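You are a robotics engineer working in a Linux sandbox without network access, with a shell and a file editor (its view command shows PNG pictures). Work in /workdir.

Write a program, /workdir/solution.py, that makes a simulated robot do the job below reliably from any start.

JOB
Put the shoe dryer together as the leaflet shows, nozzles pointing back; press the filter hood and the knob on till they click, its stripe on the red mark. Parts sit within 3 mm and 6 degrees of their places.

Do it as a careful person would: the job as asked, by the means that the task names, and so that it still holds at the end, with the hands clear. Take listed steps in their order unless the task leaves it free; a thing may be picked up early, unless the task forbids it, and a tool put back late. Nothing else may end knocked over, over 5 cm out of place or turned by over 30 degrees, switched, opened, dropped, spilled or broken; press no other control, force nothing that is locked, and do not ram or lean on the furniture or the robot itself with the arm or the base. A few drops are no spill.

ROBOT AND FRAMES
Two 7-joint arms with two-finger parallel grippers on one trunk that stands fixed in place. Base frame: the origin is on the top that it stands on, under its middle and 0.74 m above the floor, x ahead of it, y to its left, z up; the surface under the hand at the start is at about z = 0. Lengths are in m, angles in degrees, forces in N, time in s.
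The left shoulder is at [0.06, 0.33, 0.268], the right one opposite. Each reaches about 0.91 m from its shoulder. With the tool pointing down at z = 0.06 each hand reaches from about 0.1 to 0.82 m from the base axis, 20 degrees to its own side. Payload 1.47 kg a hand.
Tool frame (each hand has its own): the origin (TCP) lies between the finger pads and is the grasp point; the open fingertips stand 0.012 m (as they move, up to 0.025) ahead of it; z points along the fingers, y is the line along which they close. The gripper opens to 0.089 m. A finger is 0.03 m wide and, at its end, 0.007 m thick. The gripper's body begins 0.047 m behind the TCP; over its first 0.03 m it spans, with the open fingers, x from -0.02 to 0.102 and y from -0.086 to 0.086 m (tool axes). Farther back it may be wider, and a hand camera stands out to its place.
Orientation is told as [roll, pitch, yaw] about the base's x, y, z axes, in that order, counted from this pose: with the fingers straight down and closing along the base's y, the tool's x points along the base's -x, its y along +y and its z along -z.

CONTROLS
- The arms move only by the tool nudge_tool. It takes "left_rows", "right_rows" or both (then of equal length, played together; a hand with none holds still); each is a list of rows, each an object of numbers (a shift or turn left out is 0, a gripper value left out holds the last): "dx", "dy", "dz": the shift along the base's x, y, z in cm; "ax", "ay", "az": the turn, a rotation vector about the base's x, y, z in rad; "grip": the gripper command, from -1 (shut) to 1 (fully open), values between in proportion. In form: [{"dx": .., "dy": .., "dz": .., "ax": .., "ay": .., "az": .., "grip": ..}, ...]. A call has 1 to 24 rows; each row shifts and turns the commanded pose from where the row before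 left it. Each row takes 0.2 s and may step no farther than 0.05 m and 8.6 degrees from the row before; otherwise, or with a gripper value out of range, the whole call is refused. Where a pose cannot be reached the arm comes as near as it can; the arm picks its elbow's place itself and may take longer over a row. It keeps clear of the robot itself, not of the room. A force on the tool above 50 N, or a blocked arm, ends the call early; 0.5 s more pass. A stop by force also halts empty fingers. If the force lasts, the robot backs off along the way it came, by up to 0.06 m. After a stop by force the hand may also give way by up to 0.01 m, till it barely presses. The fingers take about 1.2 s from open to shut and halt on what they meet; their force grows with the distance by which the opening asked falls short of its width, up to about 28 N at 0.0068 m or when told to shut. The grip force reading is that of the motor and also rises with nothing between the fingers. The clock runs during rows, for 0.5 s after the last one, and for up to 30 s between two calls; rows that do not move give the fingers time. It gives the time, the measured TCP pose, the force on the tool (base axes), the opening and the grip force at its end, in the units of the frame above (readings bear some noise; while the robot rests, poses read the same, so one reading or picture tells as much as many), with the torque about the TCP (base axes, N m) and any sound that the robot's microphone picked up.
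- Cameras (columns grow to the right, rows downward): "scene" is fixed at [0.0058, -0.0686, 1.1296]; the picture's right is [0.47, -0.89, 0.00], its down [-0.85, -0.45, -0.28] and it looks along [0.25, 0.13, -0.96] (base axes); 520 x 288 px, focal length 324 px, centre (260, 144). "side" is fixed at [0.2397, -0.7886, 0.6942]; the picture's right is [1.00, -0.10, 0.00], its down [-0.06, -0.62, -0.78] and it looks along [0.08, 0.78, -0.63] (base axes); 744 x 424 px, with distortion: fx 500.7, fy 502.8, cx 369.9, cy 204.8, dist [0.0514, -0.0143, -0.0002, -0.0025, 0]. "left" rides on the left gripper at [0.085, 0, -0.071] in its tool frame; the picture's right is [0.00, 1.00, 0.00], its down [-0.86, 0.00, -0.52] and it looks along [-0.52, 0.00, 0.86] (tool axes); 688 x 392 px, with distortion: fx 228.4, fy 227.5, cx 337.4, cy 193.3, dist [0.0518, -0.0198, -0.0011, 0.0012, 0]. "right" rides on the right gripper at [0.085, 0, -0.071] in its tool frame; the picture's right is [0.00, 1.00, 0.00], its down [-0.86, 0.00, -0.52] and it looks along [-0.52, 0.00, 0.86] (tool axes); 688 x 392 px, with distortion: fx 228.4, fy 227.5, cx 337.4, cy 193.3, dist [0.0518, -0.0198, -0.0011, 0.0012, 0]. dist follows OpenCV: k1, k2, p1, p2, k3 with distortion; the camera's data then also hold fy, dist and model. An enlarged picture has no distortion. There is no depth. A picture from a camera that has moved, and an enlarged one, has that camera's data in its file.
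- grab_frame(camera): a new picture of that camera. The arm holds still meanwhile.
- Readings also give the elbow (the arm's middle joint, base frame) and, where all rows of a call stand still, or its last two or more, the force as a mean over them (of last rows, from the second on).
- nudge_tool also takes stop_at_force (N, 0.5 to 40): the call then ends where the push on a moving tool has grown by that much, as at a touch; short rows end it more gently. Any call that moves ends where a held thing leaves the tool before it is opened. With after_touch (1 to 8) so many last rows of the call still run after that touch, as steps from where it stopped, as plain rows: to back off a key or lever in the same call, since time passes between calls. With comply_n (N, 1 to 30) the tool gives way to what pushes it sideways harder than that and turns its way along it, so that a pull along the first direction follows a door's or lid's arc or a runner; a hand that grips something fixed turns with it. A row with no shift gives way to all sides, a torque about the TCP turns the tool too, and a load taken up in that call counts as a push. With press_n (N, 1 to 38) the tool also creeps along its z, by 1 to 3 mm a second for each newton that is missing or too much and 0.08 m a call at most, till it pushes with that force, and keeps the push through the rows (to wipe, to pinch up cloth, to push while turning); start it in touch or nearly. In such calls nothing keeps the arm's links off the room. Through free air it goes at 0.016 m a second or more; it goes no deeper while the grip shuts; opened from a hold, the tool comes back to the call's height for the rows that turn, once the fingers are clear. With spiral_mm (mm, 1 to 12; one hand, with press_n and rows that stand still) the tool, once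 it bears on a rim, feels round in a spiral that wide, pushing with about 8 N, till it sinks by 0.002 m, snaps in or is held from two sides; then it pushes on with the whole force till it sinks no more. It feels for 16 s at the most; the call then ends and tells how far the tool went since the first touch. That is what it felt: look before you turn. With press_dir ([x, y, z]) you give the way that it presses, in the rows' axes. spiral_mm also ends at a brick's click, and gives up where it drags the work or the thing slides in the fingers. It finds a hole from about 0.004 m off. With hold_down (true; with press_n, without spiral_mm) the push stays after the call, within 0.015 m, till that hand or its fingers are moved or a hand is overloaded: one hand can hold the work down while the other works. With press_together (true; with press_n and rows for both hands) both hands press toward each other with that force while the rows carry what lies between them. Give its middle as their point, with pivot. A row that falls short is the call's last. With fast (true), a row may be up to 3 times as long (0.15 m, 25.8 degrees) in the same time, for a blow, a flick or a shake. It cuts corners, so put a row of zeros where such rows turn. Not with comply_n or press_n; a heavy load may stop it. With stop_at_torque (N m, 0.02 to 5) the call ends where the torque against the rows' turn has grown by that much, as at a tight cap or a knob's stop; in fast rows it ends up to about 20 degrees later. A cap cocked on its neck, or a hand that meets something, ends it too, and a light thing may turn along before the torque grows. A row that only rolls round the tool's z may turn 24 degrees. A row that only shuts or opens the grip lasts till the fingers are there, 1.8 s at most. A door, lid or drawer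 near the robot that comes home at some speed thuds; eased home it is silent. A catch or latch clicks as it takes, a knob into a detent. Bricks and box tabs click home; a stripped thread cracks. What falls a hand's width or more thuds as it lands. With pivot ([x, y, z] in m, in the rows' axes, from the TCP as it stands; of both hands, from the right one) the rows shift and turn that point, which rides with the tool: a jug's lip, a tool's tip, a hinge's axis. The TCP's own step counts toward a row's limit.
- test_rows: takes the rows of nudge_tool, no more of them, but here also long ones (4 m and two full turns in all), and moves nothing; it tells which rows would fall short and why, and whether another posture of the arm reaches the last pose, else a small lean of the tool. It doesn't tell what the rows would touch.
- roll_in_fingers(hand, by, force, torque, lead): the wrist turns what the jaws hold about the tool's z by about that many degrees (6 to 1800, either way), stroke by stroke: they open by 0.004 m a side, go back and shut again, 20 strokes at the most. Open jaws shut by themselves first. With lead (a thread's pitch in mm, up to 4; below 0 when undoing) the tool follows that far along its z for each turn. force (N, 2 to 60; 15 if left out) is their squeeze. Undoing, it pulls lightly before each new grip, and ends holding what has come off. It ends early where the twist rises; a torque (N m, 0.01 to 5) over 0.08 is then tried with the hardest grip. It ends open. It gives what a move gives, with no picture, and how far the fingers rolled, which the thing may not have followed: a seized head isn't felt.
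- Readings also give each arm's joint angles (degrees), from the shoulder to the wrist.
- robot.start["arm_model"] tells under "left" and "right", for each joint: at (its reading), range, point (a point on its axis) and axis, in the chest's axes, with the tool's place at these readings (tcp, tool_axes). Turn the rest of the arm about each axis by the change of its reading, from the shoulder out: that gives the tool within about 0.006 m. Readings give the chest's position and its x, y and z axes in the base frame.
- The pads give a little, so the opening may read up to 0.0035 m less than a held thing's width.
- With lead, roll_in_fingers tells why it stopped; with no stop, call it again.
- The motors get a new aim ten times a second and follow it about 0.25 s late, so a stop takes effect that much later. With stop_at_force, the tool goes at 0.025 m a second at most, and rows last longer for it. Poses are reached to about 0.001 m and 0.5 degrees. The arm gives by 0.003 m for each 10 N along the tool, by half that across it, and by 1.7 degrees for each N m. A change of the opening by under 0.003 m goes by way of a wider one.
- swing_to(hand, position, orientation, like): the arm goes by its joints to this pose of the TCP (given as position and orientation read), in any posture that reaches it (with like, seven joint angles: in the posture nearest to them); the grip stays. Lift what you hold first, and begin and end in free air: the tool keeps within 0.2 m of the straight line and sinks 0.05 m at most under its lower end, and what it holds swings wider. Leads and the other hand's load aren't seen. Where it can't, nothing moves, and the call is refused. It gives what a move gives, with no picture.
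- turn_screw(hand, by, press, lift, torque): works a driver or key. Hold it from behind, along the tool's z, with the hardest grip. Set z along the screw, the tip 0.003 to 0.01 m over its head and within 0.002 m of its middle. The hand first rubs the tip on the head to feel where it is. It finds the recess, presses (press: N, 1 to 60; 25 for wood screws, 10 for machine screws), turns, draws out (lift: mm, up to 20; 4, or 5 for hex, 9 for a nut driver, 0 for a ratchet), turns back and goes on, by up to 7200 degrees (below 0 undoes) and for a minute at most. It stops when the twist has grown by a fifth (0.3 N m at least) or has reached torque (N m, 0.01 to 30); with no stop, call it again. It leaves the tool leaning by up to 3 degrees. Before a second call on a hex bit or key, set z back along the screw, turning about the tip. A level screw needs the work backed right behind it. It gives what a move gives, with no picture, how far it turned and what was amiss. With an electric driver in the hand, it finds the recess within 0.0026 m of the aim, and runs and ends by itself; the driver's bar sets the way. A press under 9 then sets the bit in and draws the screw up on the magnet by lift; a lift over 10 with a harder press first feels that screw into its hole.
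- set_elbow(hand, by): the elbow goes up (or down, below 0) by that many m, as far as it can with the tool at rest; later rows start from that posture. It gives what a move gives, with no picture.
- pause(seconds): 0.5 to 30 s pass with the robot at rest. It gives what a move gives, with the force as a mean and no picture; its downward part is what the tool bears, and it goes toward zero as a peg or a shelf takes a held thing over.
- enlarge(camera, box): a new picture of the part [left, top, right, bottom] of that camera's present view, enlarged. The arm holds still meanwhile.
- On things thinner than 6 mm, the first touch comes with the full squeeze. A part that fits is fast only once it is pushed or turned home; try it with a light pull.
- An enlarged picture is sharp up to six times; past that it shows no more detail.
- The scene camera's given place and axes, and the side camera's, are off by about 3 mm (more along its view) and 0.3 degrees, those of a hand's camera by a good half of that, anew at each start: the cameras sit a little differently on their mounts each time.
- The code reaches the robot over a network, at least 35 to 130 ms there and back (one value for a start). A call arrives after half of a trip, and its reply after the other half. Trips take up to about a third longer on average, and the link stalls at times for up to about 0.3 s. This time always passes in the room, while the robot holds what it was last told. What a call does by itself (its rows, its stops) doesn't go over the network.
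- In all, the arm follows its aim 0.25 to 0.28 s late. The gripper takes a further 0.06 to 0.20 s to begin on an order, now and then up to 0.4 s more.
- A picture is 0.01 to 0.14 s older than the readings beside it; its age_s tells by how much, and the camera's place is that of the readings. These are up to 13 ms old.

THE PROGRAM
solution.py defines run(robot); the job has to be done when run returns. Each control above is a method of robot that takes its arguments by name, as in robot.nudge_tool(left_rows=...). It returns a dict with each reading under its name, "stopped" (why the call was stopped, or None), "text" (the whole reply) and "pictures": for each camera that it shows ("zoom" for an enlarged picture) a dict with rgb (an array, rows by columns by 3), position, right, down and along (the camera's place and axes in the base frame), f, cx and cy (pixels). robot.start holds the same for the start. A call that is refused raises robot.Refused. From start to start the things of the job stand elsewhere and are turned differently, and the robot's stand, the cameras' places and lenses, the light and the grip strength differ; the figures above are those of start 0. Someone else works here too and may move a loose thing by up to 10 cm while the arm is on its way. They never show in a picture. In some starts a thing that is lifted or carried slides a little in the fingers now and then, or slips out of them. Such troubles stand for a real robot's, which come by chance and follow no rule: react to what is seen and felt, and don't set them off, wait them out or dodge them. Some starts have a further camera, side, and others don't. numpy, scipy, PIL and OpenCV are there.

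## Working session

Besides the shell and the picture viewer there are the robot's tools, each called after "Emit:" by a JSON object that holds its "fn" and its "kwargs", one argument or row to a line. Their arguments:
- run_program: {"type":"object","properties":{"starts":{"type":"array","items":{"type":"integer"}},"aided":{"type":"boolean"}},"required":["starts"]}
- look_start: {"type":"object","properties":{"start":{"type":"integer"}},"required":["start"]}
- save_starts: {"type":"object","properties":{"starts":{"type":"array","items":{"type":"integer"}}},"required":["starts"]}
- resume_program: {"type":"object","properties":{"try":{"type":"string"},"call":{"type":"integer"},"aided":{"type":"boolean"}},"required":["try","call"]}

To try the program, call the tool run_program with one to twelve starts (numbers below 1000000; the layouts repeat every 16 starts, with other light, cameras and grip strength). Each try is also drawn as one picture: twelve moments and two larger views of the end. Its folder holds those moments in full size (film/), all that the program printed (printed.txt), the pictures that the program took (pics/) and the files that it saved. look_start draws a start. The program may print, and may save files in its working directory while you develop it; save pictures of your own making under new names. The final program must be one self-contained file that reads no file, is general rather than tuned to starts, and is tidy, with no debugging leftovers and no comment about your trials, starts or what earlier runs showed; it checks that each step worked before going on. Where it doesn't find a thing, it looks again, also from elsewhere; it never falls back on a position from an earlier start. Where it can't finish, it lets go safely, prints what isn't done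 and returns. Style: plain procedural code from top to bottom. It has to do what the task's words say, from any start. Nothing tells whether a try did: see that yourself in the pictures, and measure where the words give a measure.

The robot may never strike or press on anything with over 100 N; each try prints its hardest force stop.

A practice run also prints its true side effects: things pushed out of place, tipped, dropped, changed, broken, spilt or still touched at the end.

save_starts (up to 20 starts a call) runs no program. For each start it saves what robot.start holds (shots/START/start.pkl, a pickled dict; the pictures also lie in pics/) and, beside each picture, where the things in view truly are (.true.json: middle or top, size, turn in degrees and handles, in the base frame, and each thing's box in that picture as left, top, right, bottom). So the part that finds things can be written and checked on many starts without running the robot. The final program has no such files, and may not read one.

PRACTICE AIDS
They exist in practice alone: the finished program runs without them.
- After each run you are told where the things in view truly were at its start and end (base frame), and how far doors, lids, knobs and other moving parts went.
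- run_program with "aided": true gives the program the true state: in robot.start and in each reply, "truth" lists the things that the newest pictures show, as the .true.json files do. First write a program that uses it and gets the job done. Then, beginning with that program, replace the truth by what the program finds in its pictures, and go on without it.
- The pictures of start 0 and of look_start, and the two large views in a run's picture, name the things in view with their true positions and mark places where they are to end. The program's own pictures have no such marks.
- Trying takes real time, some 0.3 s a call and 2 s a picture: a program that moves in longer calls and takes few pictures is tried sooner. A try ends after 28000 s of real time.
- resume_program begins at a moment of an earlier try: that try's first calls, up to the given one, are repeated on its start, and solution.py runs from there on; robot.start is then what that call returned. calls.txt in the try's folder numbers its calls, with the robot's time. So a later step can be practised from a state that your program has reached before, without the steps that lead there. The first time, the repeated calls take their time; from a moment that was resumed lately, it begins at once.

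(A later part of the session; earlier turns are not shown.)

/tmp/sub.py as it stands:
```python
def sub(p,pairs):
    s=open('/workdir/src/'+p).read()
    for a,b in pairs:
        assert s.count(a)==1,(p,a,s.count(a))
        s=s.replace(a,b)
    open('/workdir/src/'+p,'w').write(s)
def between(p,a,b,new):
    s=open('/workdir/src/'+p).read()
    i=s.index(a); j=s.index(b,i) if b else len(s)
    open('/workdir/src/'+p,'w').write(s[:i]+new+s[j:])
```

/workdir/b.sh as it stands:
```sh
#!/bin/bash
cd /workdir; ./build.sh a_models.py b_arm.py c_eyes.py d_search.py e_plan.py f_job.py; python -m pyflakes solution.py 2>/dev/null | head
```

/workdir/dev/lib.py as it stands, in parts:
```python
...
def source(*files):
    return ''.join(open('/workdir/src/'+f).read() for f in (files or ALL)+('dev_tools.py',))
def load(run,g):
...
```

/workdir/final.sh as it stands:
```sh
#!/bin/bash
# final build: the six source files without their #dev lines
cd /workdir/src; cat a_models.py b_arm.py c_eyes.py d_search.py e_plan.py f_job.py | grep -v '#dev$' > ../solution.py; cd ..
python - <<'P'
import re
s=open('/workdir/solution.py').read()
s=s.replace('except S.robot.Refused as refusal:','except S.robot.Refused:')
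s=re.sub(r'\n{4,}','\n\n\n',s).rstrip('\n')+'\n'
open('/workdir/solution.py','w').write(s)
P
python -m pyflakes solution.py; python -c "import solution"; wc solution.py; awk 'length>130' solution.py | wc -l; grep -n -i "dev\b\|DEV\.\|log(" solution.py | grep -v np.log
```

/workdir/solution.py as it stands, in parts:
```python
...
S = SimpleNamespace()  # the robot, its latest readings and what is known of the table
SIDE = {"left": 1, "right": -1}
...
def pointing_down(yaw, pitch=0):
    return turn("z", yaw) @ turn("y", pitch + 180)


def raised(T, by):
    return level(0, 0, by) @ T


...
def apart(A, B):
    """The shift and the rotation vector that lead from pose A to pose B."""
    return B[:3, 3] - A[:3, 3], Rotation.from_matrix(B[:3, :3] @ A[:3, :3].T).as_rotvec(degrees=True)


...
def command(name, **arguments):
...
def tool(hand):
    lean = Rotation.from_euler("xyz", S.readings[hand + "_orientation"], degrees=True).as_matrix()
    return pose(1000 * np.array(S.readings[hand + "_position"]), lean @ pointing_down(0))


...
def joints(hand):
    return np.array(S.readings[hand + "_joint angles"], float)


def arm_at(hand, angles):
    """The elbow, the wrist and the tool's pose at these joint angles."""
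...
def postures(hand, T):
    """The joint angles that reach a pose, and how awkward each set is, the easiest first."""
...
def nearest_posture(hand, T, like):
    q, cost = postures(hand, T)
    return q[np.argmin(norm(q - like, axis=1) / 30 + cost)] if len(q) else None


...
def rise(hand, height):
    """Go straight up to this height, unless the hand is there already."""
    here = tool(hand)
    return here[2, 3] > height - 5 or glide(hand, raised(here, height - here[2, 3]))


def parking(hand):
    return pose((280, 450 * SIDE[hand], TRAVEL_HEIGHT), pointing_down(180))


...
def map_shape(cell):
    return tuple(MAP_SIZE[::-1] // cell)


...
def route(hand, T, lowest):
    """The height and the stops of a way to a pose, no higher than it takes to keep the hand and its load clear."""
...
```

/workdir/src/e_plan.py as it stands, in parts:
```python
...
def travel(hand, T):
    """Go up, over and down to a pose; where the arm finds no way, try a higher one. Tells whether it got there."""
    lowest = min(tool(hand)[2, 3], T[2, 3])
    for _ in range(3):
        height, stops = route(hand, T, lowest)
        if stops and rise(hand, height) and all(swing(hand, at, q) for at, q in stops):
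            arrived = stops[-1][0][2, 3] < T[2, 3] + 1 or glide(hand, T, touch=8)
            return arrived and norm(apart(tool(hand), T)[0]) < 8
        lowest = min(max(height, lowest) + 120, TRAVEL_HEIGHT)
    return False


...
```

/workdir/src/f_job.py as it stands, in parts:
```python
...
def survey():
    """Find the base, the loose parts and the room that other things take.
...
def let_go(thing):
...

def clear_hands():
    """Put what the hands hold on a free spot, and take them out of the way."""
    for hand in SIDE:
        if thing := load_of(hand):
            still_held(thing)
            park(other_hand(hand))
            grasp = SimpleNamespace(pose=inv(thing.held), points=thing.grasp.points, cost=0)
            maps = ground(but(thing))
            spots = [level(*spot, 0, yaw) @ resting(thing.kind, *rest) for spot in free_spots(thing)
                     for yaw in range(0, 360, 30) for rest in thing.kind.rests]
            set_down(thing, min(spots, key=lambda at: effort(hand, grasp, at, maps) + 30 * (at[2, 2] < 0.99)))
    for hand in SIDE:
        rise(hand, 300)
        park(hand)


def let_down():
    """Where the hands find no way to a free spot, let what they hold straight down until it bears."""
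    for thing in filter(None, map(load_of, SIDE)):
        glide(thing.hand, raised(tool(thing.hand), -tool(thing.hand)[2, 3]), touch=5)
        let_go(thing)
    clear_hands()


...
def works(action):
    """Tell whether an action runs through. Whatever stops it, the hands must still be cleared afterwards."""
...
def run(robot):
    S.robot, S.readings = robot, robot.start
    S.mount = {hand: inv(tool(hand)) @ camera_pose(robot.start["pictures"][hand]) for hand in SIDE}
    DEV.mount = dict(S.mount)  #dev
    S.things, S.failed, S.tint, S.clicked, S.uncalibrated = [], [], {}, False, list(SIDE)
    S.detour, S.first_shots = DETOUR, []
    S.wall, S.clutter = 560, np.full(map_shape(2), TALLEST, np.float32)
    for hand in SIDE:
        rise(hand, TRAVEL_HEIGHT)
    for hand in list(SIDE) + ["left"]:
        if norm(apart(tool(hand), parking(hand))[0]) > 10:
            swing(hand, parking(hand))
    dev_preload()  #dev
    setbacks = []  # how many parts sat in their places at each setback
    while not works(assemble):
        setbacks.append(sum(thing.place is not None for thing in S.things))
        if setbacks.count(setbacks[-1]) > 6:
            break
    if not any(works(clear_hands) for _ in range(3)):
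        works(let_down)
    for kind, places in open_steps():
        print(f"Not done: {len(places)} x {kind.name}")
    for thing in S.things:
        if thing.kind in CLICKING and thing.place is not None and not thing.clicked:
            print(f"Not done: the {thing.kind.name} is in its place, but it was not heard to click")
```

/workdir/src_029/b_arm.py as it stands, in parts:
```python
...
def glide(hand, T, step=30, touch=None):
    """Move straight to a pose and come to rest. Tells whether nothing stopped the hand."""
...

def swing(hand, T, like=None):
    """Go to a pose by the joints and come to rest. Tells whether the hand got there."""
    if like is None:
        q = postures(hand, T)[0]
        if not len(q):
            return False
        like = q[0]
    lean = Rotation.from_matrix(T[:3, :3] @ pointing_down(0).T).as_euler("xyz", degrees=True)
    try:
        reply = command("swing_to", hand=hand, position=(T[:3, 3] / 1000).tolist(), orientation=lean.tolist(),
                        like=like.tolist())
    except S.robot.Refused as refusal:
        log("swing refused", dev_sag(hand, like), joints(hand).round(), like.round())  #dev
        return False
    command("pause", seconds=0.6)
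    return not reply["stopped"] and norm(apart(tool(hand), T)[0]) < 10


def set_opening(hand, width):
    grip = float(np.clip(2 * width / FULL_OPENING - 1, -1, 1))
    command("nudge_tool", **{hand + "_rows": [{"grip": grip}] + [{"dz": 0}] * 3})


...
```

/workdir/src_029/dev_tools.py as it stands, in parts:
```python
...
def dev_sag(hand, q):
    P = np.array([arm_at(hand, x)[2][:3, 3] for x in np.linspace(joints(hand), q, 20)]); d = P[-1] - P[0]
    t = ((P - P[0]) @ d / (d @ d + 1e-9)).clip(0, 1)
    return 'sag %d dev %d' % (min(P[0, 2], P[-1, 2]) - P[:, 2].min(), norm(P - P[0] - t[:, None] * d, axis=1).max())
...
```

View /workdir/runs/033_start82/film.png

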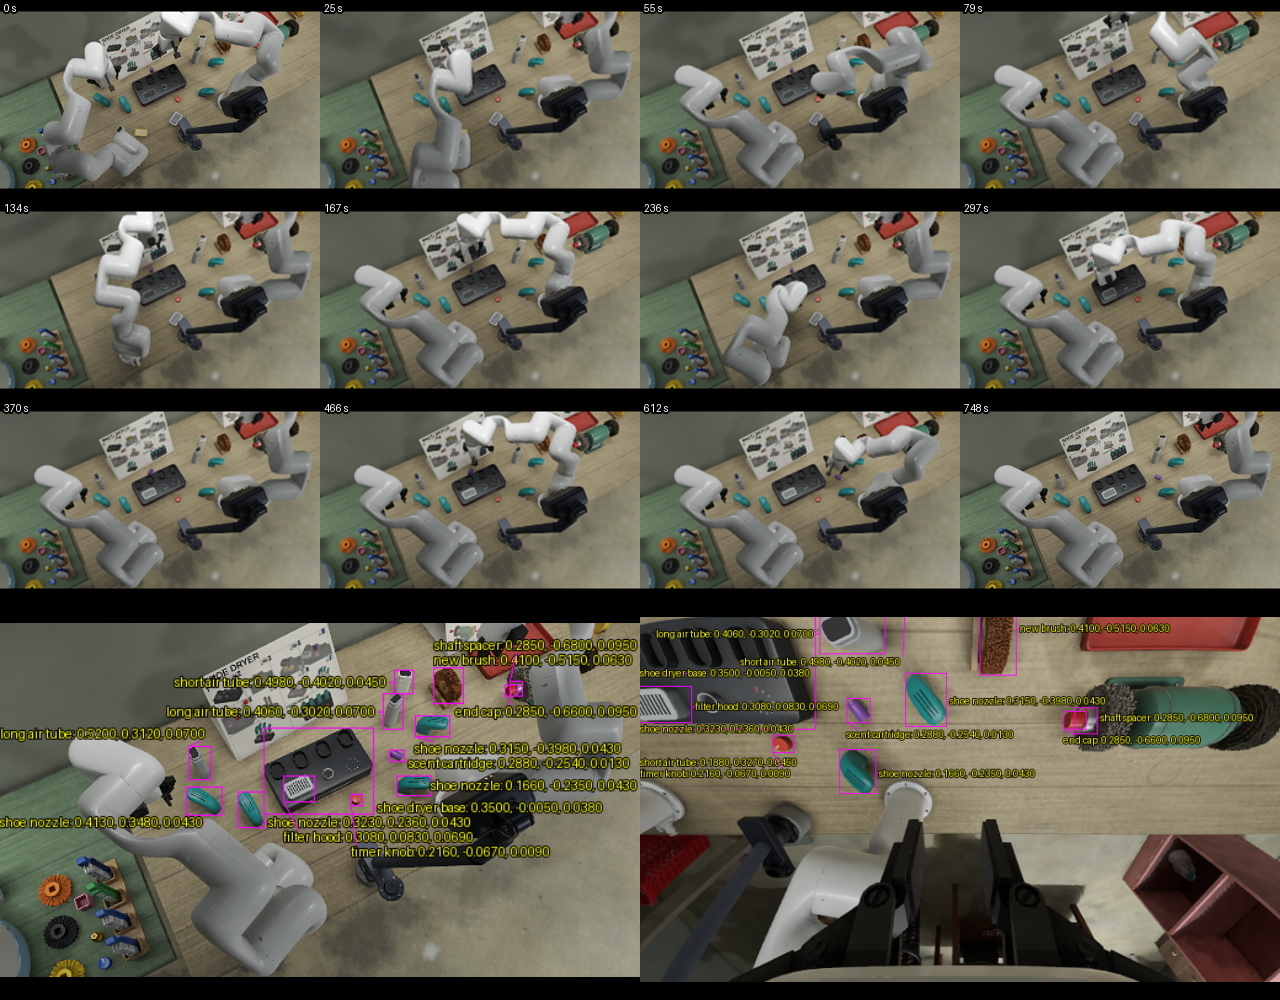

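```bash
cd /workdir; cp -r src src_033; awk '$1>=255' runs/033_start82/calls.txt | awk '{printf "%s %s %s; ", $1,$2,substr($4,1,5)}' | cut -c1-3800; echo; ls runs/033_start82/pics | grep png | tail -22 | tr '\n' ' '
```

```text
255 487.9 nudge; 256 489.7 swing; 257 490.9 pause; 258 497.1 nudge; 259 500.1 nudge; 260 505.5 nudge; 261 510.3 nudge; 262 511.7 nudge; 263 513.3 nudge; 264 516.3 nudge; 265 518.8 nudge; 266 521.5 swing; 267 522.7 pause; 268 525.5 swing; 269 526.7 pause; 270 529.8 nudge; 271 529.9 enlar; 272 530.0 enlar; 273 531.6 nudge; 274 533.2 nudge; 275 536.0 swing; 276 537.1 pause; 277 538.7 nudge; 278 538.8 enlar; 279 539.0 enlar; 280 540.5 nudge; 281 542.1 nudge; 282 547.6 swing; 283 548.9 pause; 284 551.0 nudge; 285 551.1 enlar; 286 551.3 enlar; 287 581.4 test_; 288 581.6 test_; 289 584.2 nudge; 290 585.8 nudge; 291 587.0 swing; 292 588.2 pause; 293 594.3 nudge; 294 597.3 nudge; 295 602.7 nudge; 296 606.1 nudge; 297 607.5 nudge; 298 609.2 nudge; 299 612.2 nudge; 300 614.4 nudge; 301 617.4 swing; 302 618.6 pause; 303 620.0 nudge; 304 620.1 enlar; 305 620.3 enlar; 306 621.9 nudge; 307 623.4 nudge; 308 626.6 swing; 309 627.8 pause; 310 629.9 nudge; 311 630.0 enlar; 312 630.2 enlar; 313 631.8 nudge; 314 633.6 nudge; 315 638.5 swing; 316 639.7 pause; 317 642.9 nudge; 318 643.0 enlar; 319 643.2 enlar; 320 648.2 test_; 321 648.3 test_; 322 650.7 nudge; 323 652.7 nudge; 324 655.9 swing; 325 657.1 pause; 326 660.2 swing; 327 661.4 pause; 328 668.6 nudge; 329 668.7 enlar; 330 670.2 nudge; 331 671.6 nudge; 332 674.1 nudge; 333 675.6 nudge; 334 677.5 nudge; 335 677.6 enlar; 336 679.0 nudge; 337 681.4 nudge; 338 683.9 nudge; 339 686.2 nudge; 340 696.6 nudge; 341 732.2 nudge; 342 733.9 nudge; 343 736.1 nudge; 344 740.3 nudge; 345 744.5 swing; 346 745.7 pause; 347 747.9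 nudge; 

257_zoom.png 260_zoom.png 269_zoom.png 270_zoom.png 278_zoom.png 279_zoom.png 288_zoom.png 289_zoom.png 311_zoom.png 312_zoom.png 318_zoom.png 319_zoom.png 326_zoom.png 327_zoom.png 347_zoom.png 348_zoom.png 354_zoom.png 355_zoom.png 361_zoom.png 362_zoom.png 373_zoom.png 379_zoom.png 
```

```bash
cd /workdir; cp solution.py final_033.py; python - <<'P'
import json,numpy as np
s=open('/workdir/final_033.py').read()
j=json.load(open('/workdir/runs/033_start82/pics/000_right.json'))
s+='''

def run(robot):
    np.set_printoptions(precision=1, suppress=True, linewidth=200)
    S.robot, S.readings = robot, robot.start
    S.things, S.failed, S.wall, S.clutter = [], [], 740, np.zeros(map_shape(2), np.float32)
    hand = "right"
    def state(tag):
        T = tool(hand); print(tag, T[:3, 3], "z", T[:3, 2].round(2).tolist(), "y", T[:3, 1].round(2).tolist(), joints(hand), "model", nearest_posture(hand, T, joints(hand)), "elbow", S.readings["right_elbow"], flush=True)
    def attempt(tag, T, like):
        lean = Rotation.from_matrix(T[:3, :3] @ pointing_down(0).T).as_euler("xyz", degrees=True)
        try:
            r = command("swing_to", hand=hand, position=(T[:3, 3] / 1000).tolist(), orientation=lean.tolist(), **({} if like is None else dict(like=like.tolist())))
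            print(tag, "ok", r["stopped"]); state("  now"); return True
        except robot.Refused as e:
            print(tag, None if like is None else like.round(), "REFUSED", e); return False
    state("start")
    for h in (200, 300, 420):
        rise(hand, h); state("risen")
        height, stops = route(hand, parking(hand), h)
        print(height, [(T[:3, 3], q.round()) for T, q in stops])
        if stops and attempt("route", *stops[0]): return
    if attempt("park free", parking(hand), None): return
    if attempt("park like now", parking(hand), joints(hand)): return
    if attempt("same", tool(hand), nearest_posture(hand, tool(hand), joints(hand))): return
'''
open('/workdir/solution.py','w').write(s)
P
```

```text
(no output)
```

Emit:
{"fn": "resume_program", "kwargs": {
  "try": "033_start82",
  "call": 336
}}

```text
start 82: the program ran to its end; ended at 690 s after 7 calls; force stops 0; side effects: dryer scent is still touched; picture: runs/034_start82/film.png
truly, at the start (base frame, m): shoe dryer base middle [0.35, -0.005, 0.038], turned -90.0 degrees; short air tube middle [0.188, 0.327, 0.045], turned -155.0 degrees; shoe nozzle middle [0.413, 0.348, 0.043], turned -51.0 degrees; long air tube middle [0.52, 0.312, 0.07], turned 88.0 degrees; shoe nozzle middle [0.323, 0.236, 0.043], turned -84.0 degrees; long air tube middle [0.406, -0.302, 0.07], turned -160.0 degrees; shoe nozzle middle [0.166, -0.235, 0.043], turned 141.0 degrees; short air tube middle [0.498, -0.402, 0.045], turned -34.0 degrees; shoe nozzle middle [0.315, -0.398, 0.043], turned 131.0 degrees; air filter middle [0.133, 0.226, 0.01], turned -122.0 degrees; scent cartridge middle [0.469, -0.014, 0.02], turned -96.0 degrees; filter hood middle [0.112, 0.008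, 0.013], turned 117.0 degrees; timer knob middle [0.216, -0.067, 0.009], turned 34.0 degrees; leaflet middle [0.615, -0.001, 0.133], turned -85.0 degrees
truly, at the end (base frame, m): shoe dryer base middle [0.35, -0.005, 0.038], turned -90.0 degrees; short air tube middle [0.188, 0.327, 0.045], turned -155.0 degrees; shoe nozzle middle [0.413, 0.348, 0.043], turned -51.0 degrees; long air tube middle [0.52, 0.312, 0.07], turned 88.0 degrees; shoe nozzle middle [0.323, 0.236, 0.043], turned -84.0 degrees; long air tube middle [0.406, -0.302, 0.07], turned -160.0 degrees; shoe nozzle middle [0.166, -0.235, 0.043], turned 141.0 degrees; short air tube middle [0.498, -0.402, 0.045], turned -34.0 degrees; shoe nozzle middle [0.315, -0.398, 0.043], turned 131.0 degrees; air filter middle [0.308, 0.083, 0.066], turned 90.0 degrees; scent cartridge middle [0.284, -0.45, 0.39], turned -69.0 degrees; filter hood middle [0.308, 0.083, 0.069], turned 90.0 degrees; timer knob middle [0.216, -0.067, 0.009], turned 34.0 degrees; new brush middle [0.41, -0.515, 0.063], turned 0.0 degrees; end cap middle [0.285, -0.66, 0.095], turned 90.0 degrees; shaft spacer middle [0.285, -0.68, 0.095], turned 90.0 degrees
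start [ 311.8 -241.8   56.4] z [-0.62, -0.35, -0.7] y [-0.49, 0.87, 0.0] [ 82.4  34.5 -60.8 129.4  18.9  81.1 153.2] model [ 82.5  34.7 -60.9 129.4  19.1  81.2 153. ] elbow [0.1309, -0.1509, 0.4953]
risen [ 310.6 -243.2  199.1] z [-0.62, -0.35, -0.7] y [-0.49, 0.87, 0.0] [106.2  21.8 -88.9 123.4   7.4 100.6 157.5] model [106.1  19.9 -88.3 123.4   6.4 100.5 159. ] elbow [0.0792, -0.2095, 0.5415]
225 [(array([ 280., -450.,  420.]), array([-20., -40.,  -5., 119.,  -3., 101., -24.]))]
route [-20. -40.  -5. 119.  -3. 101. -24.] REFUSED it found no way there; nothing moved
risen [ 311.9 -242.2  301.5] z [-0.62, -0.34, -0.7] y [-0.49, 0.87, 0.0] [ 114.2   24.7 -102.5  111.2    5.2  116.9  152.5] model [ 114.6   24.  -102.5  111.3    5.   116.8  153. ] elbow [0.064, -0.2075, 0.5415]
300 [(array([ 280., -450.,  420.]), array([-20., -40.,  -5., 119.,  -3., 101., -24.]))]
route [-20. -40.  -5. 119.  -3. 101. -24.] REFUSED it found no way there; nothing moved
risen [ 311.9 -240.7  419.5] z [-0.62, -0.34, -0.7] y [-0.49, 0.87, 0.0] [ 109.4   20.7 -101.2   90.2   -0.1  135.3  150.4] model [ 109.1   21.1 -101.2   90.2    0.1  135.3  150. ] elbow [0.0777, -0.2244, 0.5472]
420 [(array([ 246. , -345.4,  420. ]), array([ 32., -27., -30., 108.,   1., 131.,  78.])), (array([ 280., -450.,  420.]), array([-20., -40.,  -5., 119.,  -3., 101., -24.]))]
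route [ 32. -27. -30. 108.   1. 131.  78.] REFUSED it found no way there; nothing moved
park free ok None
  now [ 279.7 -450.   420.4] z [0.0, 0.0, -1.0] y [-0.0, -1.0, -0.0] [ 139.2   40.3 -173.5  119.     4.5  101.1  -34.8] model [ 114.9   43.9 -161.2  118.4   13.4  103.6  -48. ] elbow [-0.0481, -0.227, 0.5267]
```

```bash
cd /workdir; cp final_033.py solution.py; cd dev; cat > t_ref.py <<'P'
from lib import *
exec(source())
hand='right'
def path(a,b):
    Q=np.linspace(a,b,21); A=[arm_at(hand,q) for q in Q]; P=np.array([x[2][:3,3] for x in A]); d=P[-1]-P[0]
    t=((P-P[0])@d/(d@d+1e-9)).clip(0,1)
    print('sag %d dev %d'%(min(P[0,2],P[-1,2])-P[:,2].min(),norm(P-P[0]-t[:,None]*d,axis=1).max()),'tcp',P[::5].round().tolist())
park=[-20,-40,-5,119,-3,101,-24]
path([106.2,21.8,-88.9,123.4,7.4,100.6,157.5],park)
path([114.2,24.7,-102.5,111.2,5.2,116.9,152.5],park)
path([109.4,20.7,-101.2,90.2,-0.1,135.3,150.4],[32,-27,-30,108,1,131,78])
path([109.4,20.7,-101.2,90.2,-0.1,135.3,150.4],[139.2,40.3,-173.5,119,4.5,101.1,-34.8])
path([139.2,40.3,-173.5,119,4.5,101.1,-34.8],park)
T=arm_at(hand,[82.4,34.5,-60.8,129.4,18.9,81.1,153.2])[2]
for h in (0,70,140,250,360):
    q,c=postures(hand,raised(T,h)); print(h,q[0].round(),c[0].round(1),len(q))
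P
python t_ref.py; cd ..; echo; grep -h "swing refused" runs/0{14,15,17,19,20,22,23,29}*/log.txt | sed 's/.*swing refused//' | sort | uniq | cut -c1-150 | head -40
```

```text
sag 6 dev 55 tcp [[311.0, -243.0, 199.0], [325.0, -284.0, 199.0], [341.0, -335.0, 248.0], [331.0, -403.0, 330.0], [279.0, -451.0, 420.0]]
sag 41 dev 85 tcp [[312.0, -242.0, 302.0], [332.0, -304.0, 262.0], [337.0, -357.0, 278.0], [323.0, -414.0, 342.0], [279.0, -451.0, 420.0]]
sag 42 dev 56 tcp [[312.0, -241.0, 420.0], [322.0, -280.0, 385.0], [311.0, -311.0, 378.0], [285.0, -334.0, 394.0], [244.0, -346.0, 421.0]]
sag 6 dev 20 tcp [[312.0, -241.0, 420.0], [320.0, -289.0, 413.0], [316.0, -342.0, 416.0], [301.0, -397.0, 421.0], [280.0, -450.0, 420.0]]
sag 194 dev 198 tcp [[280.0, -450.0, 420.0], [312.0, -477.0, 291.0], [313.0, -470.0, 225.0], [318.0, -466.0, 293.0], [279.0, -451.0, 420.0]]
0 [ 69.  25. -47. 130.  10.  78. 162.] 0.7 83
70 [ 86.  20. -66. 128.   7.  89. 162.] 1.1 96
140 [ -90. -101.   67.  116.   39.  133.   96.] 1.4 114
250 [-105. -102.   49.  104.   26.  143.   75.] 0.9 163
360 [-135. -101.   20.   85.   13.  152.   33.] 0.6 214

 it found no way there; nothing moved
 sag 0 dev 112 [-19. -40.  -5. 119.  -4. 101. -24.] [  32. -100.   50.  168.   56.   96.  162.]
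 sag 0 dev 12 [  37.  -41.   -1.  121.   12.  116. -142.] [ 45.  -9.   7.  97. -12. 107. 138.]
 sag 0 dev 14 [  33.  -42.    2.  122.   13.  116. -144.] [ 46. -10.   6.  98. -12. 107. 138.]
 sag 0 dev 14 [  37.  -43.    1.  162.   13.   77. -150.] [ 60.  -5.  -9. 132. -14.  69. 147.]
 sag 0 dev 15 [  33.  -44.    5.  163.   15.   78. -152.] [ 61.  -5. -10. 133. -14.  68. 147.]
 sag 0 dev 16 [  36.  -46.    0.  144.   12.   99. -146.] [ 42. -11.   9. 119. -11.  88. 141.]
 sag 0 dev 17 [  32.  -47.    3.  145.   13.   99. -148.] [ 43. -11.   9. 119. -11.  87. 141.]
 sag 0 dev 50 [ 51. -24.   7. 145.  14.  66.  51.] [ 31. -97.  43. 166.  49.  96. 162.]
 sag 0 dev 99 [-19. -40.  -5. 119.  -3. 101. -24.] [ 33. -87.  40. 154.  25. 107. -84.]
 sag 10 dev 21 [ 48. -36.  15. 115.  -3. 128. 156.] [   4.  -11.   42.   95.   29.  115. -132.]
 sag 10 dev 22 [ 48. -39.  15. 124.  -2. 122. 156.] [  -6.  -16.   50.  103.   31.  111. -138.]
 sag 11 dev 12 [ 65.   0.   6. 121.  35.  48.  92.] [ 69.   9.  14. 109. -20.  50. 111.]
 sag 16 dev 18 [ -8.  -4.   5. 138. -37.  55. -62.] [ 45.  10. -34. 133. -58.  69. 138.]
 sag 19 dev 24 [ 63.  25.  -4.  85. -29.  72. -80.] [ 52.  51.  11.  50.   9.  54. 144.]
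 sag 4 dev 7 [-70.   5.  -2. 137.  13.  70.  45.] [ -95.   23.    7.  124.   26.   89. -162.]
 sag 53 dev 89 [  6. -42.  -1. 161.  42.  81.  52.] [ 75. -43.   8. 161. -37.  81. 123.]
 sag 8 dev 16 [ 50. -42.  17. 146.   1. 104. 159.] [  -6.  -16.   54.  121.   32.   92. -144.]
```

```bash
cd /workdir; cat > dev/probe.py <<'P'
import sys
s=open('/workdir/final_033.py').read()
s+='''

def run(robot):
    np.set_printoptions(precision=0, suppress=True, linewidth=200)
    S.robot, S.readings = robot, robot.start
    S.things, S.failed, S.wall, S.clutter = [], [], 740, np.zeros(map_shape(2), np.float32)
    hand = "right"
    def attempt(tag, T, like):
        lean = Rotation.from_matrix(T[:3, :3] @ pointing_down(0).T).as_euler("xyz", degrees=True)
        try:
            r = command("swing_to", hand=hand, position=(T[:3, 3] / 1000).tolist(), orientation=lean.tolist(), **({} if like is None else dict(like=like.tolist())))
            command("pause", seconds=0.5)
            print(tag, like, "ok", joints(hand), tool(hand)[:3, 3]); return True
        except robot.Refused as e:
            print(tag, like, "REFUSED"); return False
    def creep(to, n):
        for q in np.linspace(joints(hand), to, n + 1)[1:]: attempt("creep", arm_at(hand, q)[2], q)
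'''+sys.argv[1]
open('/workdir/solution.py','w').write(s)
P
python dev/probe.py '
    rise(hand, 200); q0, T0 = joints(hand), tool(hand); park_q = postures(hand, parking(hand))[0][0]
    creep(park_q, 6)
    attempt("back", T0, q0)
    creep(q0, 3)
    attempt("again", parking(hand), park_q)
    creep(park_q, 2)
    attempt("flip", parking(hand), np.array([139.2, 40.3, -173.5, 119, 4.5, 101.1, -34.8]))
'
```

```text
(no output)
```

Emit:
{"fn": "resume_program", "kwargs": {
  "try": "033_start82",
  "call": 336
}}

```text
start 82: the program ran to its end; ended at 712 s after 26 calls; force stops 0; side effects: dryer scent is still touched; picture: runs/035_start82/film.png
truly, at the start (base frame, m): shoe dryer base middle [0.35, -0.005, 0.038], turned -90.0 degrees; short air tube middle [0.188, 0.327, 0.045], turned -155.0 degrees; shoe nozzle middle [0.413, 0.348, 0.043], turned -51.0 degrees; long air tube middle [0.52, 0.312, 0.07], turned 88.0 degrees; shoe nozzle middle [0.323, 0.236, 0.043], turned -84.0 degrees; long air tube middle [0.406, -0.302, 0.07], turned -160.0 degrees; shoe nozzle middle [0.166, -0.235, 0.043], turned 141.0 degrees; short air tube middle [0.498, -0.402, 0.045], turned -34.0 degrees; shoe nozzle middle [0.315, -0.398, 0.043], turned 131.0 degrees; air filter middle [0.133, 0.226, 0.01], turned -122.0 degrees; scent cartridge middle [0.469, -0.014, 0.02], turned -96.0 degrees; filter hood middle [0.112, 0.008, 0.013], turned 117.0 degrees; timer knob middle [0.216, -0.067, 0.009], turned 34.0 degrees; leaflet middle [0.615, -0.001, 0.133], turned -85.0 degrees
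truly, at the end (base frame, m): shoe dryer base middle [0.35, -0.005, 0.038], turned -90.0 degrees; short air tube middle [0.188, 0.327, 0.045], turned -155.0 degrees; shoe nozzle middle [0.413, 0.348, 0.043], turned -51.0 degrees; long air tube middle [0.52, 0.312, 0.07], turned 88.0 degrees; shoe nozzle middle [0.323, 0.236, 0.043], turned -84.0 degrees; long air tube middle [0.406, -0.302, 0.07], turned -160.0 degrees; shoe nozzle middle [0.166, -0.235, 0.043], turned 141.0 degrees; short air tube middle [0.498, -0.402, 0.045], turned -34.0 degrees; shoe nozzle middle [0.315, -0.398, 0.043], turned 131.0 degrees; scent cartridge middle [0.284, -0.45, 0.389], turned -69.0 degrees; filter hood middle [0.308, 0.083, 0.069], turned 90.0 degrees; timer knob middle [0.216, -0.067, 0.009], turned 34.0 degrees; new brush middle [0.41, -0.515, 0.063], turned 0.0 degrees; end cap middle [0.285, -0.66, 0.095], turned 90.0 degrees; shaft spacer middle [0.285, -0.68, 0.095], turned 90.0 degrees; lint filter middle [0.266, 0.685, 0.096], turned -90.0 degrees
creep [ 85.  12. -75. 123.   6. 101. 127.] ok [ 84.  10. -73. 123.   5. 101. 128.] [ 319. -270.  194.]
creep [ 64.   1. -61. 122.   4. 101.  97.] ok [ 65.   1. -62. 122.   4. 101.  97.] [ 331. -298.  211.]
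creep [ 43.  -9. -47. 121.   2. 101.  67.] ok [ 46.  -9. -49. 121.   2. 101.  67.] [ 341. -334.  248.]
creep [ 22. -19. -33. 120.   0. 101.  36.] ok [ 21. -19. -32. 120.   1. 101.  36.] [ 340. -379.  301.]
creep [  1. -30. -19. 120.  -1. 101.   6.] ok [  1. -30. -19. 120.  -1. 101.   6.] [ 318. -422.  361.]
creep [-20. -40.  -5. 119.  -3. 101. -24.] ok [-19. -40.  -5. 119.  -4. 101. -24.] [ 280. -450.  420.]
back [106.  22. -89. 123.   8. 101. 158.] REFUSED
creep [ 23. -19. -33. 120.   0. 101.  37.] ok [ 21. -19. -31. 120.   0. 101.  36.] [ 339. -378.  300.]
creep [ 65.   1. -61. 122.   4. 101.  97.] ok [ 60.   1. -56. 122.   4. 101.  97.] [ 331. -298.  210.]
creep [106.  22. -89. 123.   8. 101. 158.] REFUSED
again [-20. -40.  -5. 119.  -3. 101. -24.] ok [-19. -40.  -5. 119.  -4. 101. -23.] [ 280. -450.  420.]
creep [-19. -40.  -5. 119.  -3. 101. -24.] ok [-19. -40.  -5. 119.  -4. 101. -23.] [ 280. -450.  420.]
creep [-20. -40.  -5. 119.  -3. 101. -24.] ok [-19. -40.  -5. 119.  -4. 101. -23.] [ 280. -450.  420.]
flip [ 139.   40. -174.  119.    4.  101.  -35.] REFUSED
```

```bash
cd /workdir/dev; cat > /tmp/e1.py <<'P'
from sub import *
between('b_arm.py','def swing(hand','def set_opening','''def swing(hand, T, like=None):
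    """Go to a pose by the joints, in a posture like this one or else in any. Tells whether the hand got there."""
    lean = Rotation.from_matrix(T[:3, :3] @ pointing_down(0).T).as_euler("xyz", degrees=True)
    posture = {} if like is None else {"like": like.tolist()}
    try:
        reply = command("swing_to", hand=hand, position=(T[:3, 3] / 1000).tolist(), orientation=lean.tolist(), **posture)
    except S.robot.Refused as refusal:
        log("swing refused", *(() if like is None else (dev_sag(hand, like), joints(hand).round(), like.round())))  #dev
        return False
    command("pause", seconds=0.6)
    return not reply["stopped"] and norm(apart(tool(hand), T)[0]) < 10


def creep(hand, T, like):
    """Swing in short pieces, for where the robot finds no way for the whole."""
    log("creep", joints(hand).round(), like.round())  #dev
    way = np.linspace(joints(hand), like, int(abs(like - joints(hand)).max() / 25) + 2)[1:-1]
    return all(swing(hand, arm_at(hand, q)[2], q) for q in way) and swing(hand, T, like)


''')
sub('e_plan.py',[
('''    for _ in range(3):
        height, stops = route(hand, T, lowest)
        if stops and rise(hand, height) and all(swing(hand, at, q) for at, q in stops):
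''','''    for go in (swing, swing, swing, creep):
        height, stops = route(hand, T, lowest)
        if stops and rise(hand, height) and all(go(hand, at, q) for at, q in stops):
'''),
])
sub('f_job.py',[
('''def let_down():
    """Where the hands find no way to a free spot, let what they hold straight down until it bears."""
    for thing in filter(None, map(load_of, SIDE)):
        glide(thing.hand, raised(tool(thing.hand), -tool(thing.hand)[2, 3]), touch=5)
        let_go(thing)
    clear_hands()
''','''def free_hands():
    """Clear the hands. Where they find no way to a free spot, let what they hold straight down until it bears."""
    if not any(works(clear_hands) for _ in range(3)):
        for thing in filter(None, map(load_of, SIDE)):
            glide(thing.hand, raised(tool(thing.hand), -tool(thing.hand)[2, 3]), touch=5)
            thing.pose = tool(thing.hand) @ thing.held
            let_go(thing)
        clear_hands()
'''),
('''    clear_hands()
    survey()
''','''    free_hands()
    survey()
'''),
('''    if not any(works(clear_hands) for _ in range(3)):
        works(let_down)
''','''    works(free_hands)
'''),
('''            swing(hand, parking(hand))
''','''            swing(hand, parking(hand), postures(hand, parking(hand))[0][0])
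'''),
])
P
PYTHONPATH=. python /tmp/e1.py; cd ..; grep -n "swing(" src/[a-f]_*.py; ./final.sh 2>&1 | grep -v pyflakes; python dev/lint.py | grep -v "'at'"; cp solution.py /tmp/new.py; sed -i 's#/workdir/final_033.py#/tmp/new.py#; s/def creep/def creep2/; s/attempt("creep"/attempt("creep"/' dev/probe.py
python dev/probe.py '
    q0, T0 = joints(hand), tool(hand)
    for T in (parking(hand), raised(T0, 60), pose((400, -150, 250), pointing_down(-60, 60)), raised(T0, 60), pose((380, -330, 250), pointing_down(200, 45))):
        n = S.readings["t"]; print(travel(hand, T), joints(hand), tool(hand)[:3, 3], S.readings["t"] - n)
'
```

```text
src/b_arm.py:105:def swing(hand, T, like=None):
src/b_arm.py:122:    return all(swing(hand, arm_at(hand, q)[2], q) for q in way) and swing(hand, T, like)
src/e_plan.py:290:        swing(hand, parking(hand))
src/f_job.py:633:            swing(hand, parking(hand), postures(hand, parking(hand))[0][0])
 1657 11010 82981 solution.py
0
unused globals ['run']
tips_ahead shadows {'opening'}
fit shadows {'calibrate'}
clutter_map unused {'layer'}
attrs never read []
```

Emit:
{"fn": "resume_program", "kwargs": {
  "try": "033_start82",
  "call": 336
}}

```text
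start 82: the program ran to its end; ended at 816 s after 88 calls; force stops 0; side effects: none; picture: runs/036_start82/film.png
truly, at the start (base frame, m): shoe dryer base middle [0.35, -0.005, 0.038], turned -90.0 degrees; short air tube middle [0.188, 0.327, 0.045], turned -155.0 degrees; shoe nozzle middle [0.413, 0.348, 0.043], turned -51.0 degrees; long air tube middle [0.52, 0.312, 0.07], turned 88.0 degrees; shoe nozzle middle [0.323, 0.236, 0.043], turned -84.0 degrees; long air tube middle [0.406, -0.302, 0.07], turned -160.0 degrees; shoe nozzle middle [0.166, -0.235, 0.043], turned 141.0 degrees; short air tube middle [0.498, -0.402, 0.045], turned -34.0 degrees; shoe nozzle middle [0.315, -0.398, 0.043], turned 131.0 degrees; air filter middle [0.133, 0.226, 0.01], turned -122.0 degrees; scent cartridge middle [0.469, -0.014, 0.02], turned -96.0 degrees; filter hood middle [0.112, 0.008, 0.013], turned 117.0 degrees; timer knob middle [0.216, -0.067, 0.009], turned 34.0 degrees; leaflet middle [0.615, -0.001, 0.133], turned -85.0 degrees
truly, at the end (base frame, m): shoe dryer base middle [0.35, -0.005, 0.038], turned -90.0 degrees; short air tube middle [0.188, 0.327, 0.045], turned -155.0 degrees; shoe nozzle middle [0.413, 0.348, 0.043], turned -51.0 degrees; long air tube middle [0.52, 0.312, 0.07], turned 88.0 degrees; shoe nozzle middle [0.323, 0.236, 0.043], turned -84.0 degrees; long air tube middle [0.406, -0.302, 0.07], turned -160.0 degrees; shoe nozzle middle [0.166, -0.235, 0.043], turned 141.0 degrees; short air tube middle [0.498, -0.402, 0.045], turned -34.0 degrees; shoe nozzle middle [0.315, -0.398, 0.043], turned 131.0 degrees; scent cartridge middle [0.241, -0.285, 0.013], turned 123.0 degrees; filter hood middle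 [0.308, 0.083, 0.069], turned 90.0 degrees; timer knob middle [0.216, -0.067, 0.009], turned 34.0 degrees; new brush middle [0.41, -0.515, 0.063], turned 0.0 degrees; wheel cradle middle [0.41, -0.515, 0.013], turned -90.0 degrees; end cap middle [0.285, -0.66, 0.095], turned 90.0 degrees; shaft spacer middle [0.285, -0.68, 0.095], turned 90.0 degrees
True [-19. -40.  -5. 119.  -3. 101. -23.] [ 280. -450.  420.] 29.200000000000045
True [ 94.  32. -75. 128.  16.  90. 152.] [ 313. -241.  119.] 29.5
True [ -37.    2.   37.  124.   47.   93. -135.] [ 399. -148.  251.] 40.19999999999993
False [ 112.   27. -101.  112.    6.  116.  150.] [ 315. -242.  295.] 29.200000000000045
True [-22. -65.  13. 173.  55.  42. -65.] [ 380. -330.  250.] 8.399999999999977
```

View /workdir/runs/036_start82/film.png

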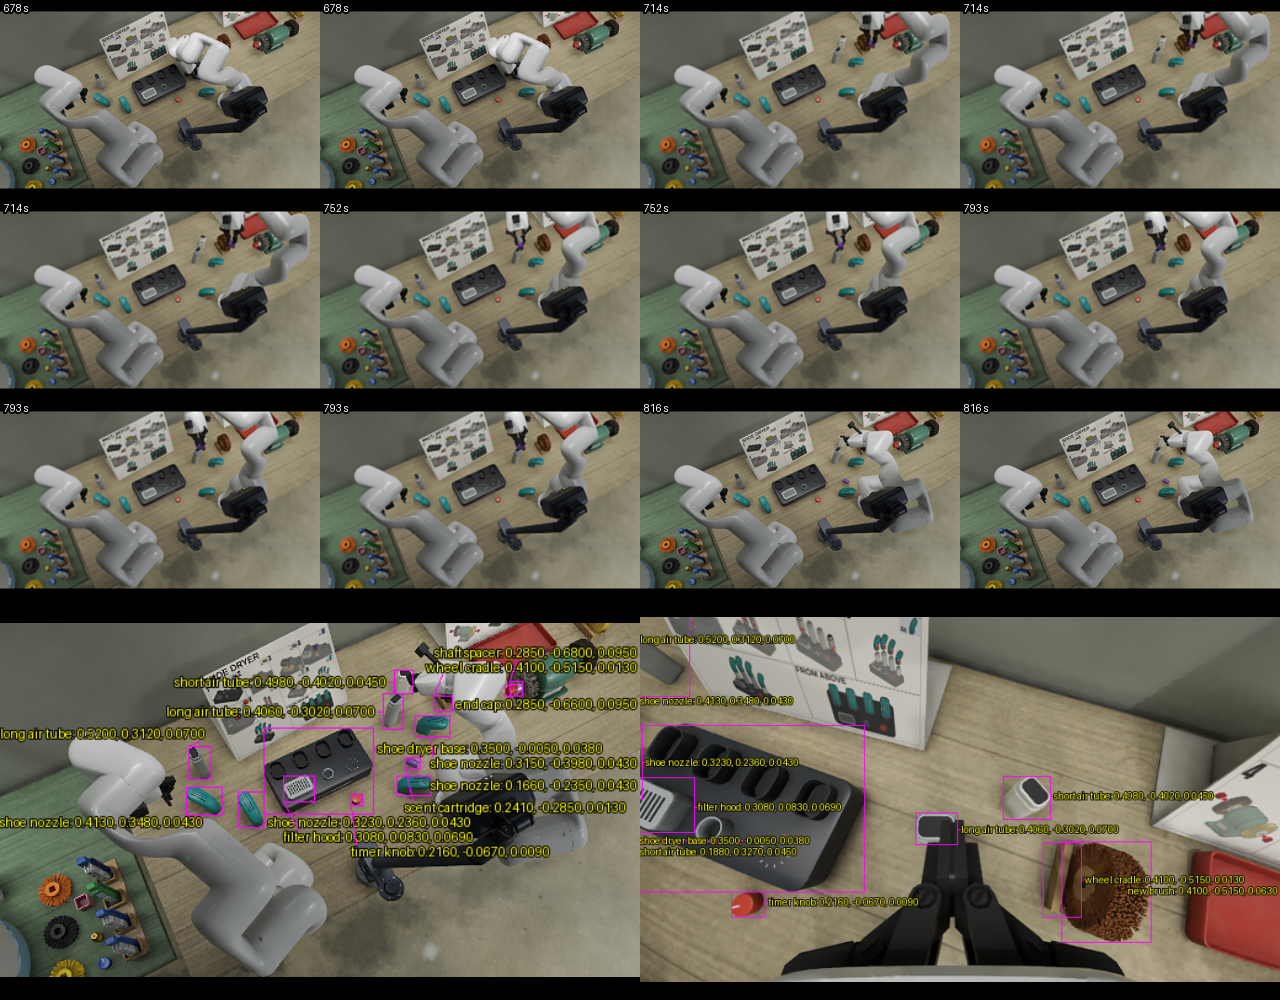

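```bash
cd /workdir; ./final.sh 2>&1 | grep -v pyflakes; cp solution.py final_037.py; cp -r src src_037; ./b.sh; printf '\nSLIP, NOCLICK, PUSH, LIMIT = 0.2, False, False, 1900\n' >> solution.py; python -c "import solution"; tail -2 solution.py
```

```text
 1657 11010 82981 solution.py
0
ok 0.3

SLIP, NOCLICK, PUSH, LIMIT = 0.2, False, False, 1900
```

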